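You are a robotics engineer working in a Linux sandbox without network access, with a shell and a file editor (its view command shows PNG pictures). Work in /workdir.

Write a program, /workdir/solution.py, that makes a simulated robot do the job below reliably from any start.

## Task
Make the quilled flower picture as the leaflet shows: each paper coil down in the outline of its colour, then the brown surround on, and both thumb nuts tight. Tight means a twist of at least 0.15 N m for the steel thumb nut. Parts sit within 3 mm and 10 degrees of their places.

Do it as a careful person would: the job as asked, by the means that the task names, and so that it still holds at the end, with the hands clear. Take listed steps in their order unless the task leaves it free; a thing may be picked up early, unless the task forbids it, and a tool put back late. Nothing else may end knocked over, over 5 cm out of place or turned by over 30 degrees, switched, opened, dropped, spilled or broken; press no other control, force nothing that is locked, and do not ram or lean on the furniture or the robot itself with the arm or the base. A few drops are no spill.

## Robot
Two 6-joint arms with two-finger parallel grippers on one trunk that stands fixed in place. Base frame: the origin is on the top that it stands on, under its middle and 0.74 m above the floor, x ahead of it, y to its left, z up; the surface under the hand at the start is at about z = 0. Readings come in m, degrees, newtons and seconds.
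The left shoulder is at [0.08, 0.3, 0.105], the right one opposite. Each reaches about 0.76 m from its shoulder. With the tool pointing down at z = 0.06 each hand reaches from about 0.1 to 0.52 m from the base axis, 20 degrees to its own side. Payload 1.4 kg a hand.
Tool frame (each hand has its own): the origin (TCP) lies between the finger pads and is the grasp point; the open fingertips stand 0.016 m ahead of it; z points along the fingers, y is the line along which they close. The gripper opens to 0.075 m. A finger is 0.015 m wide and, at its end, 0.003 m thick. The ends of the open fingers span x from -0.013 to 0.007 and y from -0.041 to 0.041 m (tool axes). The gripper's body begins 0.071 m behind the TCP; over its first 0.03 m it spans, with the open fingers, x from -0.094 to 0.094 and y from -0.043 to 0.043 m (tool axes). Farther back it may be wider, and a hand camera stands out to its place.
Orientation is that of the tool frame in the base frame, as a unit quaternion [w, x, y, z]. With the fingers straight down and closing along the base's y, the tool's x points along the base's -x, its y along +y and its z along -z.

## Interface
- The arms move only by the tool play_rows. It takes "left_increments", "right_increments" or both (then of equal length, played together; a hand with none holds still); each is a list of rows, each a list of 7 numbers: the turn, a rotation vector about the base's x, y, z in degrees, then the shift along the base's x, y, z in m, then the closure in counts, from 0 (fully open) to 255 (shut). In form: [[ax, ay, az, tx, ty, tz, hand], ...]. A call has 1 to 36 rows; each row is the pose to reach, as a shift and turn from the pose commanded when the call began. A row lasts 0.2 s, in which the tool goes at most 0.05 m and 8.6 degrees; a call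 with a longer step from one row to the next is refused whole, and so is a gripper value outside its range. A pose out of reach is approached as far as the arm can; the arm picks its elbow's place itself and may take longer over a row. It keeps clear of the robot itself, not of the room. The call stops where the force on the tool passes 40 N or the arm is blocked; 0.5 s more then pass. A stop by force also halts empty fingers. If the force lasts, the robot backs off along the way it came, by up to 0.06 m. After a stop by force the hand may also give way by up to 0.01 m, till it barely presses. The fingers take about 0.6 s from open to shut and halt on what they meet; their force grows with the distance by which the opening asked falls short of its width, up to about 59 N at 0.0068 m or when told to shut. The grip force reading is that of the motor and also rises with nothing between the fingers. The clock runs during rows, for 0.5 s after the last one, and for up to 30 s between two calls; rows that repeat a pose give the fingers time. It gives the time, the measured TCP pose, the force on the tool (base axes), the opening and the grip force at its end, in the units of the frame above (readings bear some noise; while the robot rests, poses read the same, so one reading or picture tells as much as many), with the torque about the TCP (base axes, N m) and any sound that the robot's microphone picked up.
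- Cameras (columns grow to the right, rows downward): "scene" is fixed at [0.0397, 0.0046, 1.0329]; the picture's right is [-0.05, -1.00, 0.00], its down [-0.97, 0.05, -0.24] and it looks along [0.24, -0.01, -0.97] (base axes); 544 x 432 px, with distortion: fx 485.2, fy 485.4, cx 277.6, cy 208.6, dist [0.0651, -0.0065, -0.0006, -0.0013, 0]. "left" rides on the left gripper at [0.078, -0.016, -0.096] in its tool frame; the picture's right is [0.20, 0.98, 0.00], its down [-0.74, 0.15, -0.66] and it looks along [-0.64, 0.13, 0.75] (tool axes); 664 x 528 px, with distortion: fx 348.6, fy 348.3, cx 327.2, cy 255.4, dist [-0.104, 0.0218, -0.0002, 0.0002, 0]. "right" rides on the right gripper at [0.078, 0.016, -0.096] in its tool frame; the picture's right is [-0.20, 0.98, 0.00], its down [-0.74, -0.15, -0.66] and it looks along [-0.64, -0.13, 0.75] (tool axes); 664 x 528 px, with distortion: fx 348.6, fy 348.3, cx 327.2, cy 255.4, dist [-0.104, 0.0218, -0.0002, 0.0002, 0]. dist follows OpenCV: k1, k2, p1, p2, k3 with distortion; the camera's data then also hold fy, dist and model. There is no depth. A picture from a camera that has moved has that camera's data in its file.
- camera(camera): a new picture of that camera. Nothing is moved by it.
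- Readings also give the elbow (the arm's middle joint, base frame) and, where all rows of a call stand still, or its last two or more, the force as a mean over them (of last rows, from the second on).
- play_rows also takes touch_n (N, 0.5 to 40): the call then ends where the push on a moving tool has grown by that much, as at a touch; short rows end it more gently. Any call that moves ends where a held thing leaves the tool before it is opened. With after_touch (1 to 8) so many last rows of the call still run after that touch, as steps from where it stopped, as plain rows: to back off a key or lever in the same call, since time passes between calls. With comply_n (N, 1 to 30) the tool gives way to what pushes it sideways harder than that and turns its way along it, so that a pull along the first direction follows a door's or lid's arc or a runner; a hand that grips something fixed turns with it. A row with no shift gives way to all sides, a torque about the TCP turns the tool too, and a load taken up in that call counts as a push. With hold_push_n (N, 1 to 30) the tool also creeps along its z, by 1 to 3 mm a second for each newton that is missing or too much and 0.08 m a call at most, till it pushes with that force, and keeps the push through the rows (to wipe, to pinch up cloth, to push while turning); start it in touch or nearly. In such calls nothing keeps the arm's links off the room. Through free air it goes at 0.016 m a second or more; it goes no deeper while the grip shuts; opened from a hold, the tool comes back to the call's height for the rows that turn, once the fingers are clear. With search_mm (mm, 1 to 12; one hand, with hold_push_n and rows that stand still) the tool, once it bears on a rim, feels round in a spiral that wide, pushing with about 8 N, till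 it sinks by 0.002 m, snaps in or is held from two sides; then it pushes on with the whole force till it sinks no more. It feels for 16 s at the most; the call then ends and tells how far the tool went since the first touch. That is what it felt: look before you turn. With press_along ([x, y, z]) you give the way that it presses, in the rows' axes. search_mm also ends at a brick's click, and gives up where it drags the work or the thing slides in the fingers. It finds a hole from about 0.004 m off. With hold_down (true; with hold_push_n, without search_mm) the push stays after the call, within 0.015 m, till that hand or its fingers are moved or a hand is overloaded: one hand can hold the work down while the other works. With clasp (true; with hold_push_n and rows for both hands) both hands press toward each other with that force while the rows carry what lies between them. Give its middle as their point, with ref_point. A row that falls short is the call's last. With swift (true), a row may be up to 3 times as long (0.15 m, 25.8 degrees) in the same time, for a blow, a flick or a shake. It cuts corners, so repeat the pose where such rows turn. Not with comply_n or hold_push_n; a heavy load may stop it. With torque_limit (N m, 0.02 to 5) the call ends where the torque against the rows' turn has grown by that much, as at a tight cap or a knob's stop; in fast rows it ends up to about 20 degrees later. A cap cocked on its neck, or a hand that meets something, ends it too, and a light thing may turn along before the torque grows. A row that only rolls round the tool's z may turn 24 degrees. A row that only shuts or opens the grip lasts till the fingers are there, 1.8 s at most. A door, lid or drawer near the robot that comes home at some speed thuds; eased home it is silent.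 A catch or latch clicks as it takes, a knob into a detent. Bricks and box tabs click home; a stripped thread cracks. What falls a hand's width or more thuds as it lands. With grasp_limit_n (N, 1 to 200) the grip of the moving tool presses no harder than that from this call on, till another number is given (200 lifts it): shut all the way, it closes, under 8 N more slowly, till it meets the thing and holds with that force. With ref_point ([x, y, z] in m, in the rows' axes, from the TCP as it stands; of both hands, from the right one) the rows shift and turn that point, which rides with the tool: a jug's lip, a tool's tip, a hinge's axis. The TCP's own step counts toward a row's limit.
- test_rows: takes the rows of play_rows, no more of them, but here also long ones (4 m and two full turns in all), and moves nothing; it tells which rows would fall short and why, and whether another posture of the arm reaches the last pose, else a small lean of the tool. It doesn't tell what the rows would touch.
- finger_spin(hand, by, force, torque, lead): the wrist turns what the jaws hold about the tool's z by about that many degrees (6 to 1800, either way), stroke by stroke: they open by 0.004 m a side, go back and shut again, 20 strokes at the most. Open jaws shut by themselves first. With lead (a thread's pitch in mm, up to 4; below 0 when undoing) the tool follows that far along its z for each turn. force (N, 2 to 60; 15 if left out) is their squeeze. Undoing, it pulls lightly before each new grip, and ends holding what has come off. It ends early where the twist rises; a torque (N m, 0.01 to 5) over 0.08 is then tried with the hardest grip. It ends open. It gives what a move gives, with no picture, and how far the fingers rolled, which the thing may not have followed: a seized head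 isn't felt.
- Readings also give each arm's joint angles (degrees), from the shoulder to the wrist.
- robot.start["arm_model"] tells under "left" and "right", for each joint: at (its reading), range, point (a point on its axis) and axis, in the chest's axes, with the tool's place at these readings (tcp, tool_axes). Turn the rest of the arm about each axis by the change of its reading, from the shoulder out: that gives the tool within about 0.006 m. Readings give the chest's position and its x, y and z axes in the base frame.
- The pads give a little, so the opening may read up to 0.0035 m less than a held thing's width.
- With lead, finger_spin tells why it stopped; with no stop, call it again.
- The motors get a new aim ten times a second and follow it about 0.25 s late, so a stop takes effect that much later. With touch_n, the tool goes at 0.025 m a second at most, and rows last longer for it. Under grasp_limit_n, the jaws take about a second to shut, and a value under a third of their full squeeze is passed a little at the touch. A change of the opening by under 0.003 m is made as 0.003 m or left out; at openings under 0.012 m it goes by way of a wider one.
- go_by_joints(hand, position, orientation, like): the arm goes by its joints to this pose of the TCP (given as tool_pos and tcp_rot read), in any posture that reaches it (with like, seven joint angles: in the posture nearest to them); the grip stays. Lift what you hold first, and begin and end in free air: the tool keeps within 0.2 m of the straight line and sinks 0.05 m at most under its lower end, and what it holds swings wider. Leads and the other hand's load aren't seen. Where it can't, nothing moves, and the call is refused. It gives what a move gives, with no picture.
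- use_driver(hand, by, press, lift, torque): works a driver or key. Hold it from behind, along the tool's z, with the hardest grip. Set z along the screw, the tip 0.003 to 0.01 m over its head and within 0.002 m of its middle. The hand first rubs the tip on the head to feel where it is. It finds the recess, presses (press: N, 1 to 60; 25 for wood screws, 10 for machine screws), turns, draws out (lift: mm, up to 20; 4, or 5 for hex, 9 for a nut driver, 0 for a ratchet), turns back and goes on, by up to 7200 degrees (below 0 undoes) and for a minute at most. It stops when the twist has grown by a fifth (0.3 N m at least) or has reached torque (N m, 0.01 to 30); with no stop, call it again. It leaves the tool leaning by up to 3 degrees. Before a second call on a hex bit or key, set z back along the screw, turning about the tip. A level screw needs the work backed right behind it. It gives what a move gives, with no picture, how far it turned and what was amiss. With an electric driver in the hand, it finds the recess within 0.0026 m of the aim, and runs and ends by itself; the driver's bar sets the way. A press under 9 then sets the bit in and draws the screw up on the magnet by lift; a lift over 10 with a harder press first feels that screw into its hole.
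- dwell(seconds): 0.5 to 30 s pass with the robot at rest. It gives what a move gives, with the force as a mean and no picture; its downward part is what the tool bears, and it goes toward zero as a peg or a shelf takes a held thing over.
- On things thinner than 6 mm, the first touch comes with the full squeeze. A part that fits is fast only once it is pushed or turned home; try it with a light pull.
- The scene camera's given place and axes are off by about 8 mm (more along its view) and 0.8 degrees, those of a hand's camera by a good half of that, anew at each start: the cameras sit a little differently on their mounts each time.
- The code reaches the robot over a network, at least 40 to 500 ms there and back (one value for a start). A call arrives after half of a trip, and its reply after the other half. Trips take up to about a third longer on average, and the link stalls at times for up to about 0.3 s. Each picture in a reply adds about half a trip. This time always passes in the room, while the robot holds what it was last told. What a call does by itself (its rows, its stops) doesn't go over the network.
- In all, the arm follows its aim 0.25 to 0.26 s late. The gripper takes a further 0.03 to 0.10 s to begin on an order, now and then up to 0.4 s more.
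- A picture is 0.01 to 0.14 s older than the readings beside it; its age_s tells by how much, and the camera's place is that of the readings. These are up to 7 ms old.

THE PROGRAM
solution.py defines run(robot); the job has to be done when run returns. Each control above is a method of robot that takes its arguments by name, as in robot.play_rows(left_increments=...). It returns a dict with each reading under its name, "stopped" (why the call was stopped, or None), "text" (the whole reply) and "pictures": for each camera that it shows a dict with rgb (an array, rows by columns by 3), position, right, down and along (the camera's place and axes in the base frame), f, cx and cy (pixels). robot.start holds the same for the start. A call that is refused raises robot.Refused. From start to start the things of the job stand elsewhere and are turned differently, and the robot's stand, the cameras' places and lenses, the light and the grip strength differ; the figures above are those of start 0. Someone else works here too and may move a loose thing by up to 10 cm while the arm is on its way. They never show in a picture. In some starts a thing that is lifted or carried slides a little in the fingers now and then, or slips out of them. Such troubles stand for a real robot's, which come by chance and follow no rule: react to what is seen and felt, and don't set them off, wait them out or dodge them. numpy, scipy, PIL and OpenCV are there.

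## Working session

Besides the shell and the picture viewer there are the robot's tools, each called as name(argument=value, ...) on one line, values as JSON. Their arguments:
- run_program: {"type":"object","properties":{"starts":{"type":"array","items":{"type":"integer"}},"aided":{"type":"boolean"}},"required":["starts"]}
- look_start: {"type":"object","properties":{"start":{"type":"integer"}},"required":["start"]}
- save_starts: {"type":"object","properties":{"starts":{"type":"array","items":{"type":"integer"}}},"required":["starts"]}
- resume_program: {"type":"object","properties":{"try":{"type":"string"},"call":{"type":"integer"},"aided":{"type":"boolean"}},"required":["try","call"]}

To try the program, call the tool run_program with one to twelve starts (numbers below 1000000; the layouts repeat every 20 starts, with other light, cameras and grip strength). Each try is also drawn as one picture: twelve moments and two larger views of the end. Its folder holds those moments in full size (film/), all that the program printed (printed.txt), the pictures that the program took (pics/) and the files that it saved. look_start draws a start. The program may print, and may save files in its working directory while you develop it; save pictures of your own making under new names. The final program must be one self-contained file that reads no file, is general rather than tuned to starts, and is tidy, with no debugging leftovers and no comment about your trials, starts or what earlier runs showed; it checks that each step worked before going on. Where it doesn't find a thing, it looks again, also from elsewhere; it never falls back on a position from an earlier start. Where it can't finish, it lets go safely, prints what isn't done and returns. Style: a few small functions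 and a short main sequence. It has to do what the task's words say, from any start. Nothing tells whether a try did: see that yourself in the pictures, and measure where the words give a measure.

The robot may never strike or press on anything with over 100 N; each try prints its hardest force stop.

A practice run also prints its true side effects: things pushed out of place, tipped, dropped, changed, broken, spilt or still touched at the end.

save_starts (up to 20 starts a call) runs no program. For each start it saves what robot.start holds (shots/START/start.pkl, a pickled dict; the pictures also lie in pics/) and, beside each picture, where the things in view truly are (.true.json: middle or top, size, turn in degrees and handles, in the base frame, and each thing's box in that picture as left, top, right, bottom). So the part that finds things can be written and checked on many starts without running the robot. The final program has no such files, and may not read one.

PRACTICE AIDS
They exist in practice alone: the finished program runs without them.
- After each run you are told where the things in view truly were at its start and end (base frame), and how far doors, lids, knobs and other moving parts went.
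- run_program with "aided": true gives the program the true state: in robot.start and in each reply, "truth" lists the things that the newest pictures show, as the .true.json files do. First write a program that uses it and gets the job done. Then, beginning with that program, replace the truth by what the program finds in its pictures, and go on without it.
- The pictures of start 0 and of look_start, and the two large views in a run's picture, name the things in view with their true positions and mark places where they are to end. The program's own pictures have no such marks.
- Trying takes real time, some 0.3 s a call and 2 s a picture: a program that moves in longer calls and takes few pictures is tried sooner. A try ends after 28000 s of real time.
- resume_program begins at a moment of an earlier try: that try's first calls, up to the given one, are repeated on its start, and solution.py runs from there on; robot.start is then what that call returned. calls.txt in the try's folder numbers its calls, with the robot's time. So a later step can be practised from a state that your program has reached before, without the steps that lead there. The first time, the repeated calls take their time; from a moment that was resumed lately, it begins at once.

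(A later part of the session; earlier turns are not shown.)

run_program(starts=[0,1,6,13], aided=true)

```text
start 0: the program ran to its end; ended at 1714 s after 1031 calls; force stops 0; side effects: none; picture: runs/013_start0/film.png
truly, at the start (base frame, m): centre coil middle [0.316, -0.114, 0.025], turned -16.0 degrees; petal coil middle [0.227, -0.306, 0.025], turned 160.0 degrees; petal coil middle [0.335, -0.174, 0.025], turned -49.0 degrees; petal coil middle [0.198, -0.111, 0.011], turned 79.0 degrees; petal coil middle [0.398, -0.178, 0.025], turned -9.0 degrees; petal coil middle [0.335, -0.306, 0.025], turned -89.0 degrees; leaf coil middle [0.362, -0.071, 0.025], turned -71.0 degrees; bud coil middle [0.218, -0.263, 0.025], turned -88.0 degrees; leaf coil middle [0.53, -0.15, 0.025], turned 55.0 degrees; bud coil middle [0.505, -0.013, 0.025], turned 46.0 degrees; picture surround middle [0.335, 0.35, 0.03], turned -90.0 degrees; steel thumb nut middle [0.537, 0.13, 0.023], turned 1.0 degrees; steel thumb nut middle [0.507, 0.261, 0.023], turned -9.0 degrees; quilling board middle [0.38, 0.085, 0.013], turned -90.0 degrees; picture panel middle [0.335, 0.085, 0.034], turned -90.0 degrees; quilling leaflet middle [0.669, 0.108, 0.133], turned -91.0 degrees
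truly, at the end (base frame, m): centre coil middle [0.355, 0.086, 0.037], turned 104.0 degrees; petal coil middle [0.397, 0.086, 0.037], turned 1.0 degrees; petal coil middle [0.369, 0.046, 0.037], turned -72.0 degrees; petal coil middle [0.322, 0.061, 0.037], turned -144.0 degrees; petal coil middle [0.322, 0.11, 0.037], turned 144.0 degrees; petal coil middle [0.368, 0.125, 0.037], turned 72.0 degrees; leaf coil middle [0.275, 0.054, 0.037], turned -70.0 degrees; bud coil middle [0.311, 0.151, 0.037], turned -146.0 degrees; leaf coil middle [0.275, 0.116, 0.037], turned 69.0 degrees; bud coil middle [0.312, 0.02, 0.037], turned 42.0 degrees; picture surround middle [0.336, 0.085, 0.034], turned -90.0 degrees; steel thumb nut middle [0.336, -0.017, 0.047], turned -60.0 degrees; steel thumb nut middle [0.335, 0.189, 0.047], turned -174.0 degrees; orange t-shirt middle [0.394, 0.657, 0.038], its own corners (two of the hem, then the upper outer ends) [[0.35, 0.672, 0.005], [0.405, 0.675, 0.005], [0.493, 0.676, 0.005], [0.349, 0.605, 0.005]], the middle of its top edge [0.424, 0.655, 0.061], 19% lying open; grey shirt tray middle [0.4, 0.665, 0.043], turned -90.0 degrees
   0.   2.7] free 0.72 [ 0.4  0.  -0.1 -0.7  2.1] 23.9
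[900]    off 61.0 [-1.3  2.3  0.3] [-1.3  2.3  0.3] [1.2, -0.7, 1.9]
[902]   in hand 0.7 [ 0.  -0.  -3.4] free 0.71 [ 0.6  0.  -0.4 -1.2  2.3] 23.9
[902]    off 53.0 [-1.4  2.5  4.2] [-1.4  2.5  4.2] [3.0, -4.0, 8.9]
[904]   in hand 0.68 [ 0. -0.  1.] free 0.7 [-0.1  0.1  0.5 -0.6  1.9] 23.9
[904]    off 61.0 [-3.1  1.2 -1.1] [-3.1  1.2 -1.1] [-5.9, 7.4, -2.7]
[906]   in hand 0.68 [-0.   0.  -2.3] free 0.71 [ 0.6 -0.2 -0.3  0.5  2.9] 23.9
[906]    off 61.0 [-2.8  1.3 -0.9] [-2.8  1.3 -0.9] [-6.7, 6.9, -2.8]
[908]   in hand 0.68 [-0.1  0.1  3.8] free 0.73 [ 1.1 -0.1 -0.9 -0.9  2.8] 23.9
[908]    off 61.0 [-2.7  1.3 -0.7] [-2.7  1.3 -0.7] [-6.1, 6.6, -1.9]
[910]   in hand 0.68 [ 0.  -0.1 -0.7] free 0.7 [-0.3 -0.   0.8  0.5  2.1] 23.9
[910]    off 61.0 [-2.9  1.3 -0.7] [-2.9  1.3 -0.7] [-8.4, 8.3, -2.8]
[912]   in hand 0.67 [-0.   0.1 -0.2] free 0.69 [ 0.5  0.  -0.3 -1.4  2.4] 23.9
[912]    off 53.0 [-3.   1.4  4.1] [-3.   1.4  4.1] [-0.1, -0.5, 7.1]
[912] Setback: the steel part keeps catching
[917] inspect steel False None None
[919] inspect steel True [ 0.  -0.5  0.6] 0.0
[923] Setback: the left arm stopped: stopped in row 1 (left hand): the held thing left the tool; the commanded pose is now the measured one
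[927] inspect steel False None None
[929] inspect steel True [-0.4  0.2  1. ] 0.0
[934]   turned 52.98 0 [ 0.3 -0.3 -2.8  0.5] [3.7, -6.0, -0.4] 0.07
[940]   turned 52.72 0 [0.1 0.3 0.1 0.6] [2.7, -4.4, 1.9] 0.08
[946]   turned 52.17 0 [ 1.1  0.1 -0.   0.5] [2.9, -4.8, 2.5] 0.06
[953]   turned 51.97 0 [0.2 0.  0.5 0.4] [1.7, -3.8, 3.0] 0.09
[959]   turned 51.7 0 [ 0.8  0.1 -0.1  0.8] [2.5, -4.2, 3.3] 0.05
[965]   turned 50.99 0 [ 0.8 -0.1  0.9  0.6] [4.1, -6.8, 4.1] 0.06
[971]   turned 50.79 0 [ 0.5 -0.1  0.4  0.6] [3.8, -4.4, 4.7] 0.03
[977]   turned 50.14 0 [0.6 0.7 0.1 0.4] [3.5, -5.5, 3.4] 0.09
[983]   turned 49.5 0 [ 0.7 -0.2  0.1  0.8] [1.8, -3.8, 0.4] 0.06
[989]   turned 49.36 0 [ 0.5  0.3 -0.3  0.3] [-3.8, 7.7, -3.5] 0.0
[996]   turned 48.77 0 [ 0.5 -0.3  0.2  0.7] [2.0, -3.2, 2.6] 0.06
[1002]   turned 48.68 0 [ 0.8 -0.4  0.4  0.6] [3.3, -5.9, 3.5] 0.04
[1008]   turned 48.14 0 [0.8 0.5 0.2 0.5] [2.8, -4.8, 4.6] 0.05
[1015]   turned 47.48 0 [ 0.8 -0.2 -0.4  0.8] [4.7, -7.5, 1.6] 0.06
[1021]   turned 47.09 1 [ -1.1  -1.7   0.9 111.9] [7.0, -7.2, 1.1] -0.13
[1027]   turned 46.81 2 [  0.4  -1.1  -0.2 139.7] [3.5, -4.3, 3.4] -0.17
[1031] The picture is finished.
[1031] cpu 92 robot time 1714.0

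start 1: the program ran to its end; ended at 1472 s after 604 calls; force stops 0; side effects: none; picture: runs/013_start1/film.png
truly, at the start (base frame, m): centre coil middle [0.189, -0.074, 0.009], turned 66.0 degrees; petal coil middle [0.193, -0.155, 0.011], turned 33.0 degrees; petal coil middle [0.41, -0.258, 0.025], turned -59.0 degrees; petal coil middle [0.28, -0.024, 0.025], turned 173.0 degrees; petal coil middle [0.51, -0.203, 0.025], turned -115.0 degrees; petal coil middle [0.451, -0.283, 0.011], turned -26.0 degrees; leaf coil middle [0.436, -0.05, 0.025], turned 0.0 degrees; bud coil middle [0.204, -0.229, 0.009], turned 89.0 degrees; leaf coil middle [0.356, -0.103, 0.025], turned 81.0 degrees; bud coil middle [0.539, -0.042, 0.025], turned 13.0 degrees; picture surround middle [0.335, 0.4, 0.03], turned -90.0 degrees; steel thumb nut middle [0.481, 0.284, 0.023], turned -69.0 degrees; steel thumb nut middle [0.534, 0.188, 0.023], turned -180.0 degrees; quilling board middle [0.38, 0.135, 0.013], turned -90.0 degrees; picture panel middle [0.335, 0.135, 0.034], turned -90.0 degrees; quilling leaflet middle [0.664, 0.051, 0.133], turned -91.0 degrees
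truly, at the end (base frame, m): centre coil middle [0.355, 0.135, 0.037], turned 124.0 degrees; petal coil middle [0.396, 0.135, 0.037], turned 1.0 degrees; petal coil middle [0.368, 0.096, 0.037], turned -71.0 degrees; petal coil middle [0.321, 0.11, 0.037], turned -144.0 degrees; petal coil middle [0.321, 0.16, 0.037], turned 144.0 degrees; petal coil middle [0.451, -0.283, 0.011], turned -26.0 degrees; leaf coil middle [0.273, 0.166, 0.037], turned 70.0 degrees; bud coil middle [0.204, -0.229, 0.009], turned 89.0 degrees; leaf coil middle [0.274, 0.104, 0.037], turned 110.0 degrees; bud coil middle [0.311, 0.069, 0.037], turned 52.0 degrees; picture surround middle [0.335, 0.4, 0.03], turned -90.0 degrees; steel thumb nut middle [0.481, 0.284, 0.023], turned -69.0 degrees; steel thumb nut middle [0.534, 0.188, 0.023], turned -180.0 degrees; orange t-shirt middle [0.394, 0.707, 0.038], its own corners (two of the hem, then the upper outer ends) [[0.35, 0.722, 0.005], [0.405, 0.725, 0.005], [0.493, 0.726, 0.005], [0.349, 0.655, 0.005]], the middle of its top edge [0.424, 0.705, 0.061], 19% lying open; grey shirt tray middle [0.4, 0.715, 0.043], turned -90.0 degrees; picture panel middle [0.335, 0.135, 0.034], turned -90.0 degrees
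free 0.97 [ 1.3  0.2 -1.7 -1.1  0.4] 17.2
[441]    off 45.5 [1.1 0.7 0.5] [1.1 0.7 0.5] [-1.8, -3.2, -0.7]
[443]   in hand 0.97 [-0.   0.1  1.2] free 0.97 [ 1.   0.1 -1.2 -0.5  0.3] 17.2
[443]    off 45.5 [-0.3  1.2  0.7] [-0.3  1.2  0.7] [-1.3, -1.8, -1.0]
[445]   in hand 0.96 [-0.  -0.1 -1.4] free 0.97 [ 1.2  0.2 -1.5 -0.5  0.3] 17.2
[445]    off 45.5 [-0.1  0.2  0.3] [-0.1  0.2  0.3] [-1.1, -2.2, -0.3]
[447]   in hand 0.94 [-0.2 -0.1 -2.3] free 0.96 [ 0.3  0.1 -0.2 -0.3  1.8] 17.2
[447]    off 36.5 [1.2 1.3 2.6] [1.2 1.3 2.6] [-0.2, 0.5, 0.8]
[451] inspect teal True [-0.9 -1.3  2.1] 1.01
[459] Setback: the right arm stopped: out of reach
[460] teal right relay 72 [-132.5 -364.6    8.8] 90 tilt 40
[461] Setback: the right arm stopped: out of reach
[462] teal right relay 72 [-132.5 -364.6    8.8] 90 tilt 40
[463] Setback: the right arm stopped: out of reach
[464] teal right relay 72 [-132.5 -364.6    8.8] 90 tilt 40
[465] Setback: the right arm stopped: out of reach
[466] teal right relay 72 [-132.5 -364.6    8.8] 90 tilt 40
[467] Setback: the right arm stopped: out of reach
[468] teal right relay 72 [-132.5 -364.6    8.8] 90 tilt 40
[469] Setback: the right arm stopped: out of reach
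[470] teal right relay 72 [-132.5 -364.6    8.8] 90 tilt 40
[471] Setback: the right arm stopped: out of reach
[472] teal right relay 72 [-132.5 -364.6    8.8] 90 tilt 40
[473] Setback: the right arm stopped: out of reach
[476] inspect yellow True [ 0.1  0.3 -0.4] 0.12
[478] inspect orange True [0.4 0.7 0. ] 0.58
[480] inspect red True [ 0.1  0.8 -0.4] 0.69
[505] Setback: the blue part looks different each time
[530] Setback: the blue part looks different each time
[555] Setback: the blue part looks different each time
[580] Setback: the blue part looks different each time
[583] inspect purple True [ 0.2  0.8 -0.3] 0.76
[585] inspect pink True [-0.3 -0.4 -0.1] 0.39
[587] inspect green True [ 1.4  0.6 -0.8] 1.86
[589] inspect green True [-0.1 -0.3 -0. ] 1.68
[591] inspect teal True [ 1.   0.6 -1.5] 1.16
[596] Setback: the right arm stopped: out of reach
[597] teal right relay 72 [-132.5 -364.9    8.8] 90 tilt 40
[598] Setback: the right arm stopped: out of reach
[599] teal right relay 72 [-132.5 -364.9    8.8] 90 tilt 40
[600] Setback: the right arm stopped: out of reach
[601] teal right relay 72 [-132.5 -364.9    8.8] 90 tilt 40
[602] Setback: the right arm stopped: out of reach
[604] Not done: the coils (blue, teal), the surround and the nuts.
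[604] cpu 78 robot time 1471.5

start 6: the program ran to its end; ended at 849 s after 389 calls; force stops 0; side effects: none; picture: runs/013_start6/film.png
truly, at the start (base frame, m): centre coil middle [0.339, -0.115, 0.025], turned -127.0 degrees; petal coil middle [0.273, -0.34, 0.025], turned 176.0 degrees; petal coil middle [0.333, -0.401, 0.009], turned -18.0 degrees; petal coil middle [0.189, 0.02, 0.009], turned 100.0 degrees; petal coil middle [0.342, -0.182, 0.025], turned 31.0 degrees; petal coil middle [0.468, -0.345, 0.025], turned 151.0 degrees; leaf coil middle [0.467, -0.132, 0.025], turned 108.0 degrees; bud coil middle [0.191, -0.215, 0.009], turned 124.0 degrees; leaf coil middle [0.47, -0.263, 0.025], turned 172.0 degrees; bud coil middle [0.531, 0.106, 0.025], turned 178.0 degrees; picture surround middle [0.335, 0.3, 0.03], turned -90.0 degrees; steel thumb nut middle [0.519, -0.096, 0.023], turned 12.0 degrees; steel thumb nut middle [0.517, 0.017, 0.023], turned -108.0 degrees; quilling board middle [0.38, 0.035, 0.013], turned -90.0 degrees; picture panel middle [0.335, 0.035, 0.034], turned -90.0 degrees; orange t-shirt middle [0.394, 0.607, 0.038], its own corners (two of the hem, then the upper outer ends) [[0.35, 0.622, 0.005], [0.405, 0.625, 0.005], [0.493, 0.626, 0.005], [0.349, 0.555, 0.005]], the middle of its top edge [0.424, 0.605, 0.061], 19% lying open
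truly, at the end (base frame, m): centre coil middle [0.354, 0.035, 0.037], turned -89.0 degrees; petal coil middle [0.396, 0.035, 0.037], turned 0.0 degrees; petal coil middle [0.333, -0.401, 0.009], turned -18.0 degrees; petal coil middle [0.322, 0.011, 0.037], turned -144.0 degrees; petal coil middle [0.322, 0.059, 0.037], turned 144.0 degrees; petal coil middle [0.368, 0.075, 0.037], turned 72.0 degrees; leaf coil middle [0.274, 0.003, 0.037], turned 110.0 degrees; bud coil middle [0.311, -0.031, 0.037], turned -149.0 degrees; leaf coil middle [0.274, 0.066, 0.037], turned -109.0 degrees; bud coil middle [0.311, 0.101, 0.037], turned -94.0 degrees; picture surround middle [0.335, 0.3, 0.03], turned -90.0 degrees; steel thumb nut middle [0.519, -0.096, 0.023], turned 12.0 degrees; steel thumb nut middle [0.517, 0.017, 0.023], turned -108.0 degrees; orange t-shirt middle [0.394, 0.607, 0.038], its own corners (two of the hem, then the upper outer ends) [[0.35, 0.622, 0.005], [0.405, 0.625, 0.005], [0.493, 0.626, 0.005], [0.349, 0.555, 0.005]], the middle of its top edge [0.424, 0.605, 0.061], 19% lying open; grey shirt tray middle [0.4, 0.615, 0.043], turned -90.0 degrees
0.2] [ 0.5 -0.2 -0.2] [1.0, 1.6, 0.1]
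[277]   in hand 0.99 [-0.2  0.  -0.5] free 1.0 [ 0.7  0.2 -0.6 -0.5  1.7] 18.2
[277]    off 36.5 [-0.3 -0.2  0.3] [ 0.1 -0.3  0.3] [2.3, 4.7, 2.8]
[281] inspect green True [-0.8 -0.7  0.9] 2.76
[286] teal right final 0 [-145.1 -250.8    8.4] 0 tilt 0
[291]   in hand 0.89 [ -0.4  -0.2 -26.6] free 0.9 [-0.5 -0.1  0.6  0.2 -0. ] 17.2
[293]   in hand 0.91 [-0.  -0.  -0.1] free 0.91 [-0.1 -0.1  0.2  0.2 -0.1] 17.2
[293]    off 45.5 [ 0.8 -0.1  0.4] [ 0.8 -0.1  0.4] [3.1, 3.3, 0.8]
[295]   in hand 0.91 [-0.   0.  -0.3] free 0.91 [-0.1 -0.1  0.1  0.2 -0. ] 17.2
[295]    off 45.5 [ 0.8 -0.1  0.3] [ 0.8 -0.1  0.3] [0.6, 0.7, -0.2]
[297]   in hand 0.92 [ 0.  -0.  -0.1] free 0.92 [-0.1 -0.1  0.1  0.5 -0.2] 17.2
[297]    off 36.5 [0.2 0.3 1.4] [0.2 0.3 1.4] [0.2, 0.6, 0.7]
[301] inspect teal True [-0.8 -0.6  1.9] 0.85
[310] teal left final 0 [196.6  71.   24.3] 0 tilt 10
[314]   in hand 0.96 [ -0.3   0.7 -14.9] free 0.97 [-0.3 -0.4  0.4  2.7  0.4] 17.2
[316]   in hand 0.96 [ 0.   0.1 -2.5] free 0.97 [-0.2 -0.4  0.4  2.9  0.2] 17.2
[316]    off 45.5 [-0.3 -1.6  0.5] [-0.3 -1.6  0.5] [1.7, -1.3, 0.6]
[318]   in hand 0.96 [-0.1 -0.3 11.2] free 0.97 [-0.2 -0.2  0.4  2.8  0.5] 17.2
[318]    off 45.5 [-0.9 -0.4 -0.2] [-0.9 -0.4 -0.2] [2.0, -2.5, -0.3]
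[320]   in hand 0.96 [ 0.   0.2 -6.7] free 0.97 [-0.3 -0.3  0.4  2.7  0.3] 17.2
[320]    off 45.5 [ 0.9  1.1 -0.1] [ 0.9  1.1 -0.1] [1.3, 0.1, 0.2]
[322]   in hand 0.96 [ 0.   0.1 -3. ] free 0.97 [-0.4 -0.4  0.5  2.8  0.2] 17.2
[322]    off 45.5 [-0.5 -0.4 -0.4] [-0.5 -0.4 -0.4] [0.2, -0.4, -0.4]
[324]   in hand 0.96 [-0.1 -0.4 15.1] free 0.97 [-0.2 -0.   0.4  2.7  0.6] 17.2
[324]    off 36.5 [ 0.1 -0.6  1.3] [ 0.1 -0.6  1.3] [-0.1, -0.6, 2.1]
[328] inspect teal True [ 0.1 -0.2 -0.1] 1.3
[330] inspect yellow True [ 0.1 -0.4 -1.4] 0.25
[339] Setback: the orange part is not where it was
[350] Setback: the orange part is not where it was
[361] Setback: the orange part is not where it was
[370] Setback: the orange part is not where it was
[373] inspect red True [ 0.2 -0.1 -0.3] 0.91
[375] inspect blue True [-0.4 -0.1  0.9] 0.56
[377] inspect purple True [ 0.6 -0.2 -0.2] 0.67
[379] inspect pink True [ 0.5  0.1 -0. ] 0.58
[381] inspect green True [ 1.4  0.4 -2.5] 2.42
[383] inspect green True [-0.9 -0.8  1.1] 3.0
[385] inspect teal True [ 0.5  0.2 -1.2] 0.84
[387] inspect teal True [ 1.2  0.8 -1.4] 0.02
[389] Not done: the coils (orange), the surround and the nuts.
[389] cpu 35 robot time 849.3

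start 13: the program ran to its end; ended at 1554 s after 899 calls; force stops 0; side effects: none; picture: runs/013_start13/film.png
truly, at the start (base frame, m): centre coil middle [0.181, 0.129, 0.009], turned -129.0 degrees; petal coil middle [0.168, -0.168, 0.009], turned 156.0 degrees; petal coil middle [0.47, -0.282, 0.011], turned 170.0 degrees; petal coil middle [0.201, -0.041, 0.009], turned 114.0 degrees; petal coil middle [0.4, -0.161, 0.025], turned -42.0 degrees; petal coil middle [0.395, -0.261, 0.025], turned 51.0 degrees; leaf coil middle [0.478, -0.002, 0.025], turned -109.0 degrees; bud coil middle [0.172, -0.221, 0.009], turned 154.0 degrees; leaf coil middle [0.495, -0.191, 0.025], turned 128.0 degrees; bud coil middle [0.422, -0.082, 0.025], turned -124.0 degrees; picture surround middle [0.335, 0.4, 0.03], turned -90.0 degrees; steel thumb nut middle [0.473, 0.198, 0.023], turned -100.0 degrees; steel thumb nut middle [0.492, 0.067, 0.023], turned 101.0 degrees; quilling board middle [0.38, 0.135, 0.013], turned -90.0 degrees; picture panel middle [0.335, 0.135, 0.034], turned -90.0 degrees; quilling leaflet middle [0.669, 0.115, 0.133], turned -92.0 degrees
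truly, at the end (base frame, m): centre coil middle [0.355, 0.135, 0.037], turned 146.0 degrees; petal coil middle [0.397, 0.135, 0.037], turned 1.0 degrees; petal coil middle [0.369, 0.096, 0.037], turned -71.0 degrees; petal coil middle [0.322, 0.11, 0.037], turned -143.0 degrees; petal coil middle [0.322, 0.159, 0.037], turned 145.0 degrees; petal coil middle [0.368, 0.175, 0.037], turned 73.0 degrees; leaf coil middle [0.275, 0.103, 0.037], turned 110.0 degrees; bud coil middle [0.311, 0.2, 0.037], turned 99.0 degrees; leaf coil middle [0.274, 0.165, 0.037], turned -110.0 degrees; bud coil middle [0.312, 0.068, 0.037], turned 31.0 degrees; picture surround middle [0.336, 0.135, 0.034], turned -89.0 degrees; steel thumb nut middle [0.358, 0.237, 0.047], turned -160.0 degrees; steel thumb nut middle [0.337, 0.032, 0.047], turned -46.0 degrees; orange t-shirt middle [0.394, 0.707, 0.038], its own corners (two of the hem, then the upper outer ends) [[0.35, 0.722, 0.005], [0.405, 0.725, 0.005], [0.493, 0.726, 0.005], [0.349, 0.655, 0.005]], the middle of its top edge [0.424, 0.705, 0.061], 19% lying open; grey shirt tray middle [0.4, 0.715, 0.043], turned -90.0 degrees; picture panel middle [0.336, 0.135, 0.034], turned -89.0 degrees
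-1.2  -1.3] [-16.6  -1.2  -1.3] [-0.7, 0.4, 11.0]
[751]   in hand 0.13 [ 1.3 -1.1  6.1] free 0.24 [-0.6  8.7 -0.7 -2.4  1.4] 23.8
[751]    off 53.0 [ 4.7 -1.9 -2.9] [ 4.7 -1.9 -2.9] [-0.6, 0.5, 2.1]
[755] inspect steel True [-0.3  1.3 -6.4] 0.0
[757] Setback: the nut is not on its stud
[759] inspect steel True [ 0.1  1.2 -6.7] 0.0
[761] Setback: the nut is not on its stud
[763] inspect steel True [ 0.2  1.2 -7.3] 0.0
[765] Setback: the nut is not on its stud
[767] inspect steel True [-0.2  1.2 -6.3] 0.0
[769] Setback: the nut is not on its stud
[771] inspect steel True [-0.1  1.2 -7.1] 0.0
[773] Setback: the nut is not on its stud
[775] inspect steel True [-0.   1.1 -6.6] 0.0
[777] Setback: the nut is not on its stud
[779] inspect steel True [-0.2  1.1 -6.2] 0.0
[781] Setback: the nut is not on its stud
[786] steel left final 0 [157.5 -67.8  22.9] 0 tilt 0
[791]   in hand 0.53 [ 0.5 -0.1  1.7] free 0.55 [ 2.3  0.  -2.8 -1.2  1.8] 23.5
[793]   in hand 0.57 [ 0.   0.  -0.5] free 0.59 [ 2.3  0.  -2.8 -1.   1.6] 23.5
[793]    off 61.0 [-0.4 -0.6  1.9] [-0.4 -0.6  1.9] [-0.1, -0.3, 1.6]
[795]   in hand 0.57 [0.  0.1 0.9] free 0.6 [ 2.  -0.1 -2.4 -0.6  1.3] 23.5
[795]    off 61.0 [-0.4 -0.4  1. ] [-0.4 -0.4  1. ] [0.9, -1.4, 1.9]
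[797]   in hand 0.61 [-0.   0.   3.8] free 0.63 [ 2.6 -0.1 -3.1 -1.   2. ] 23.5
[797]    off 53.0 [ 0.5 -1.1  0.3] [ 0.5 -1.1  0.3] [-0.2, -0.1, 0.2]
[801] inspect steel True [ 0.1 -0.6 -0.6] 0.0
[806]   turned 53.17 0 [ 0.4  0.3 -0.2  0.5] [4.0, -3.8, 2.9] 0.09
[812]   turned 53.08 0 [ 0.6  0.2 -0.9  0.6] [1.5, -2.7, 0.8] 0.07
[819]   turned 52.51 0 [ 0.9  0.5 -0.8  0.6] [2.3, -2.9, 0.2] 0.06
[825]   turned 51.93 0 [ 0.4  1.2 -0.1  0.6] [-4.0, 5.0, -0.5] 0.07
[831]   turned 51.38 0 [0.7 0.2 0.3 0.8] [1.9, -4.5, 1.7] 0.06
[837]   turned 51.26 0 [ 1.2  1.1 -0.9  0.9] [2.8, -2.8, 1.1] 0.05
[844]   turned 50.72 0 [0.8 0.8 0.5 0.7] [1.1, -2.5, 1.7] 0.05
[851]   turned 50.42 0 [ 0.5  0.3 -1.   0.4] [-3.3, 5.9, -0.4] 0.07
[858]   turned 49.92 0 [ 0.5  0.1 -0.1  0.6] [5.8, -6.0, 3.1] 0.05
[864]   turned 49.42 0 [0.5 0.4 0.7 0.8] [2.7, -4.4, 1.8] 0.08
[871]   turned 48.97 0 [0.3 0.4 0.  0.2] [5.0, -5.9, 0.8] 0.07
[877]   turned 48.47 0 [ 0.5  0.6 -0.   0.5] [3.7, -3.5, 5.1] 0.07
[884]   turned 48.02 0 [ 0.4 -0.  -0.   0.7] [4.2, -5.4, 2.7] 0.08
[890]   turned 47.61 1 [-0.2  0.4 -0.2 33.7] [-1.9, 2.1, -0.4] -0.05
[895]   turned 47.18 2 [ -1.   -1.9  -0.1 152.1] [5.2, -1.4, 2.6] -0.16
[899] Not done: 1 of the nuts.
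[899] cpu 60 robot time 1554.1
```

```bash
cd /workdir; ls; wc -l src/*.py; ls runs | tail -8
```

```text
__pycache__
base.py
build.sh
dbg.py
dev.py
ds.py
e1.py
e2.py
e3.py
e4.py
ed.py
exp1.py
good.pkl
kin.py
mk.sh
mont.py
names.py
old_explore.py
pics
poses.pkl
quill.py
replay.py
runs
shots
show.py
solution.py
src
src_v1
src_v2
start0
t1.py
t10.py
t11.py
t12.py
t13.py
t14.py
t15.py
t16.py
t17.py
t18.py
t19.py
t2.py
t20.py
t21.py
t22.py
t23.py
t24.py
t25.py
t26.py
t27.py
t28.py
t29.py
t3.py
t30.py
t31.py
t32.py
t33.py
t34.py
t35.py
t36.py
t37.py
t38.py
t39.py
t4.py
t40.py
t41.py
t42.py
t43.py
t44.py
t5.py
t6.py
t7.py
t8.py
t9.py
tr.py
v
vis.py
  257 src/a_geometry.py
  200 src/b_vision.py
  267 src/c_arm.py
  169 src/d_things.py
  265 src/e_bench.py
  145 src/f_plan.py
  311 src/g_acts.py
 1614 total
012_start10
012_start2
012_start4
012_start7
013_start0
013_start1
013_start13
013_start6
```

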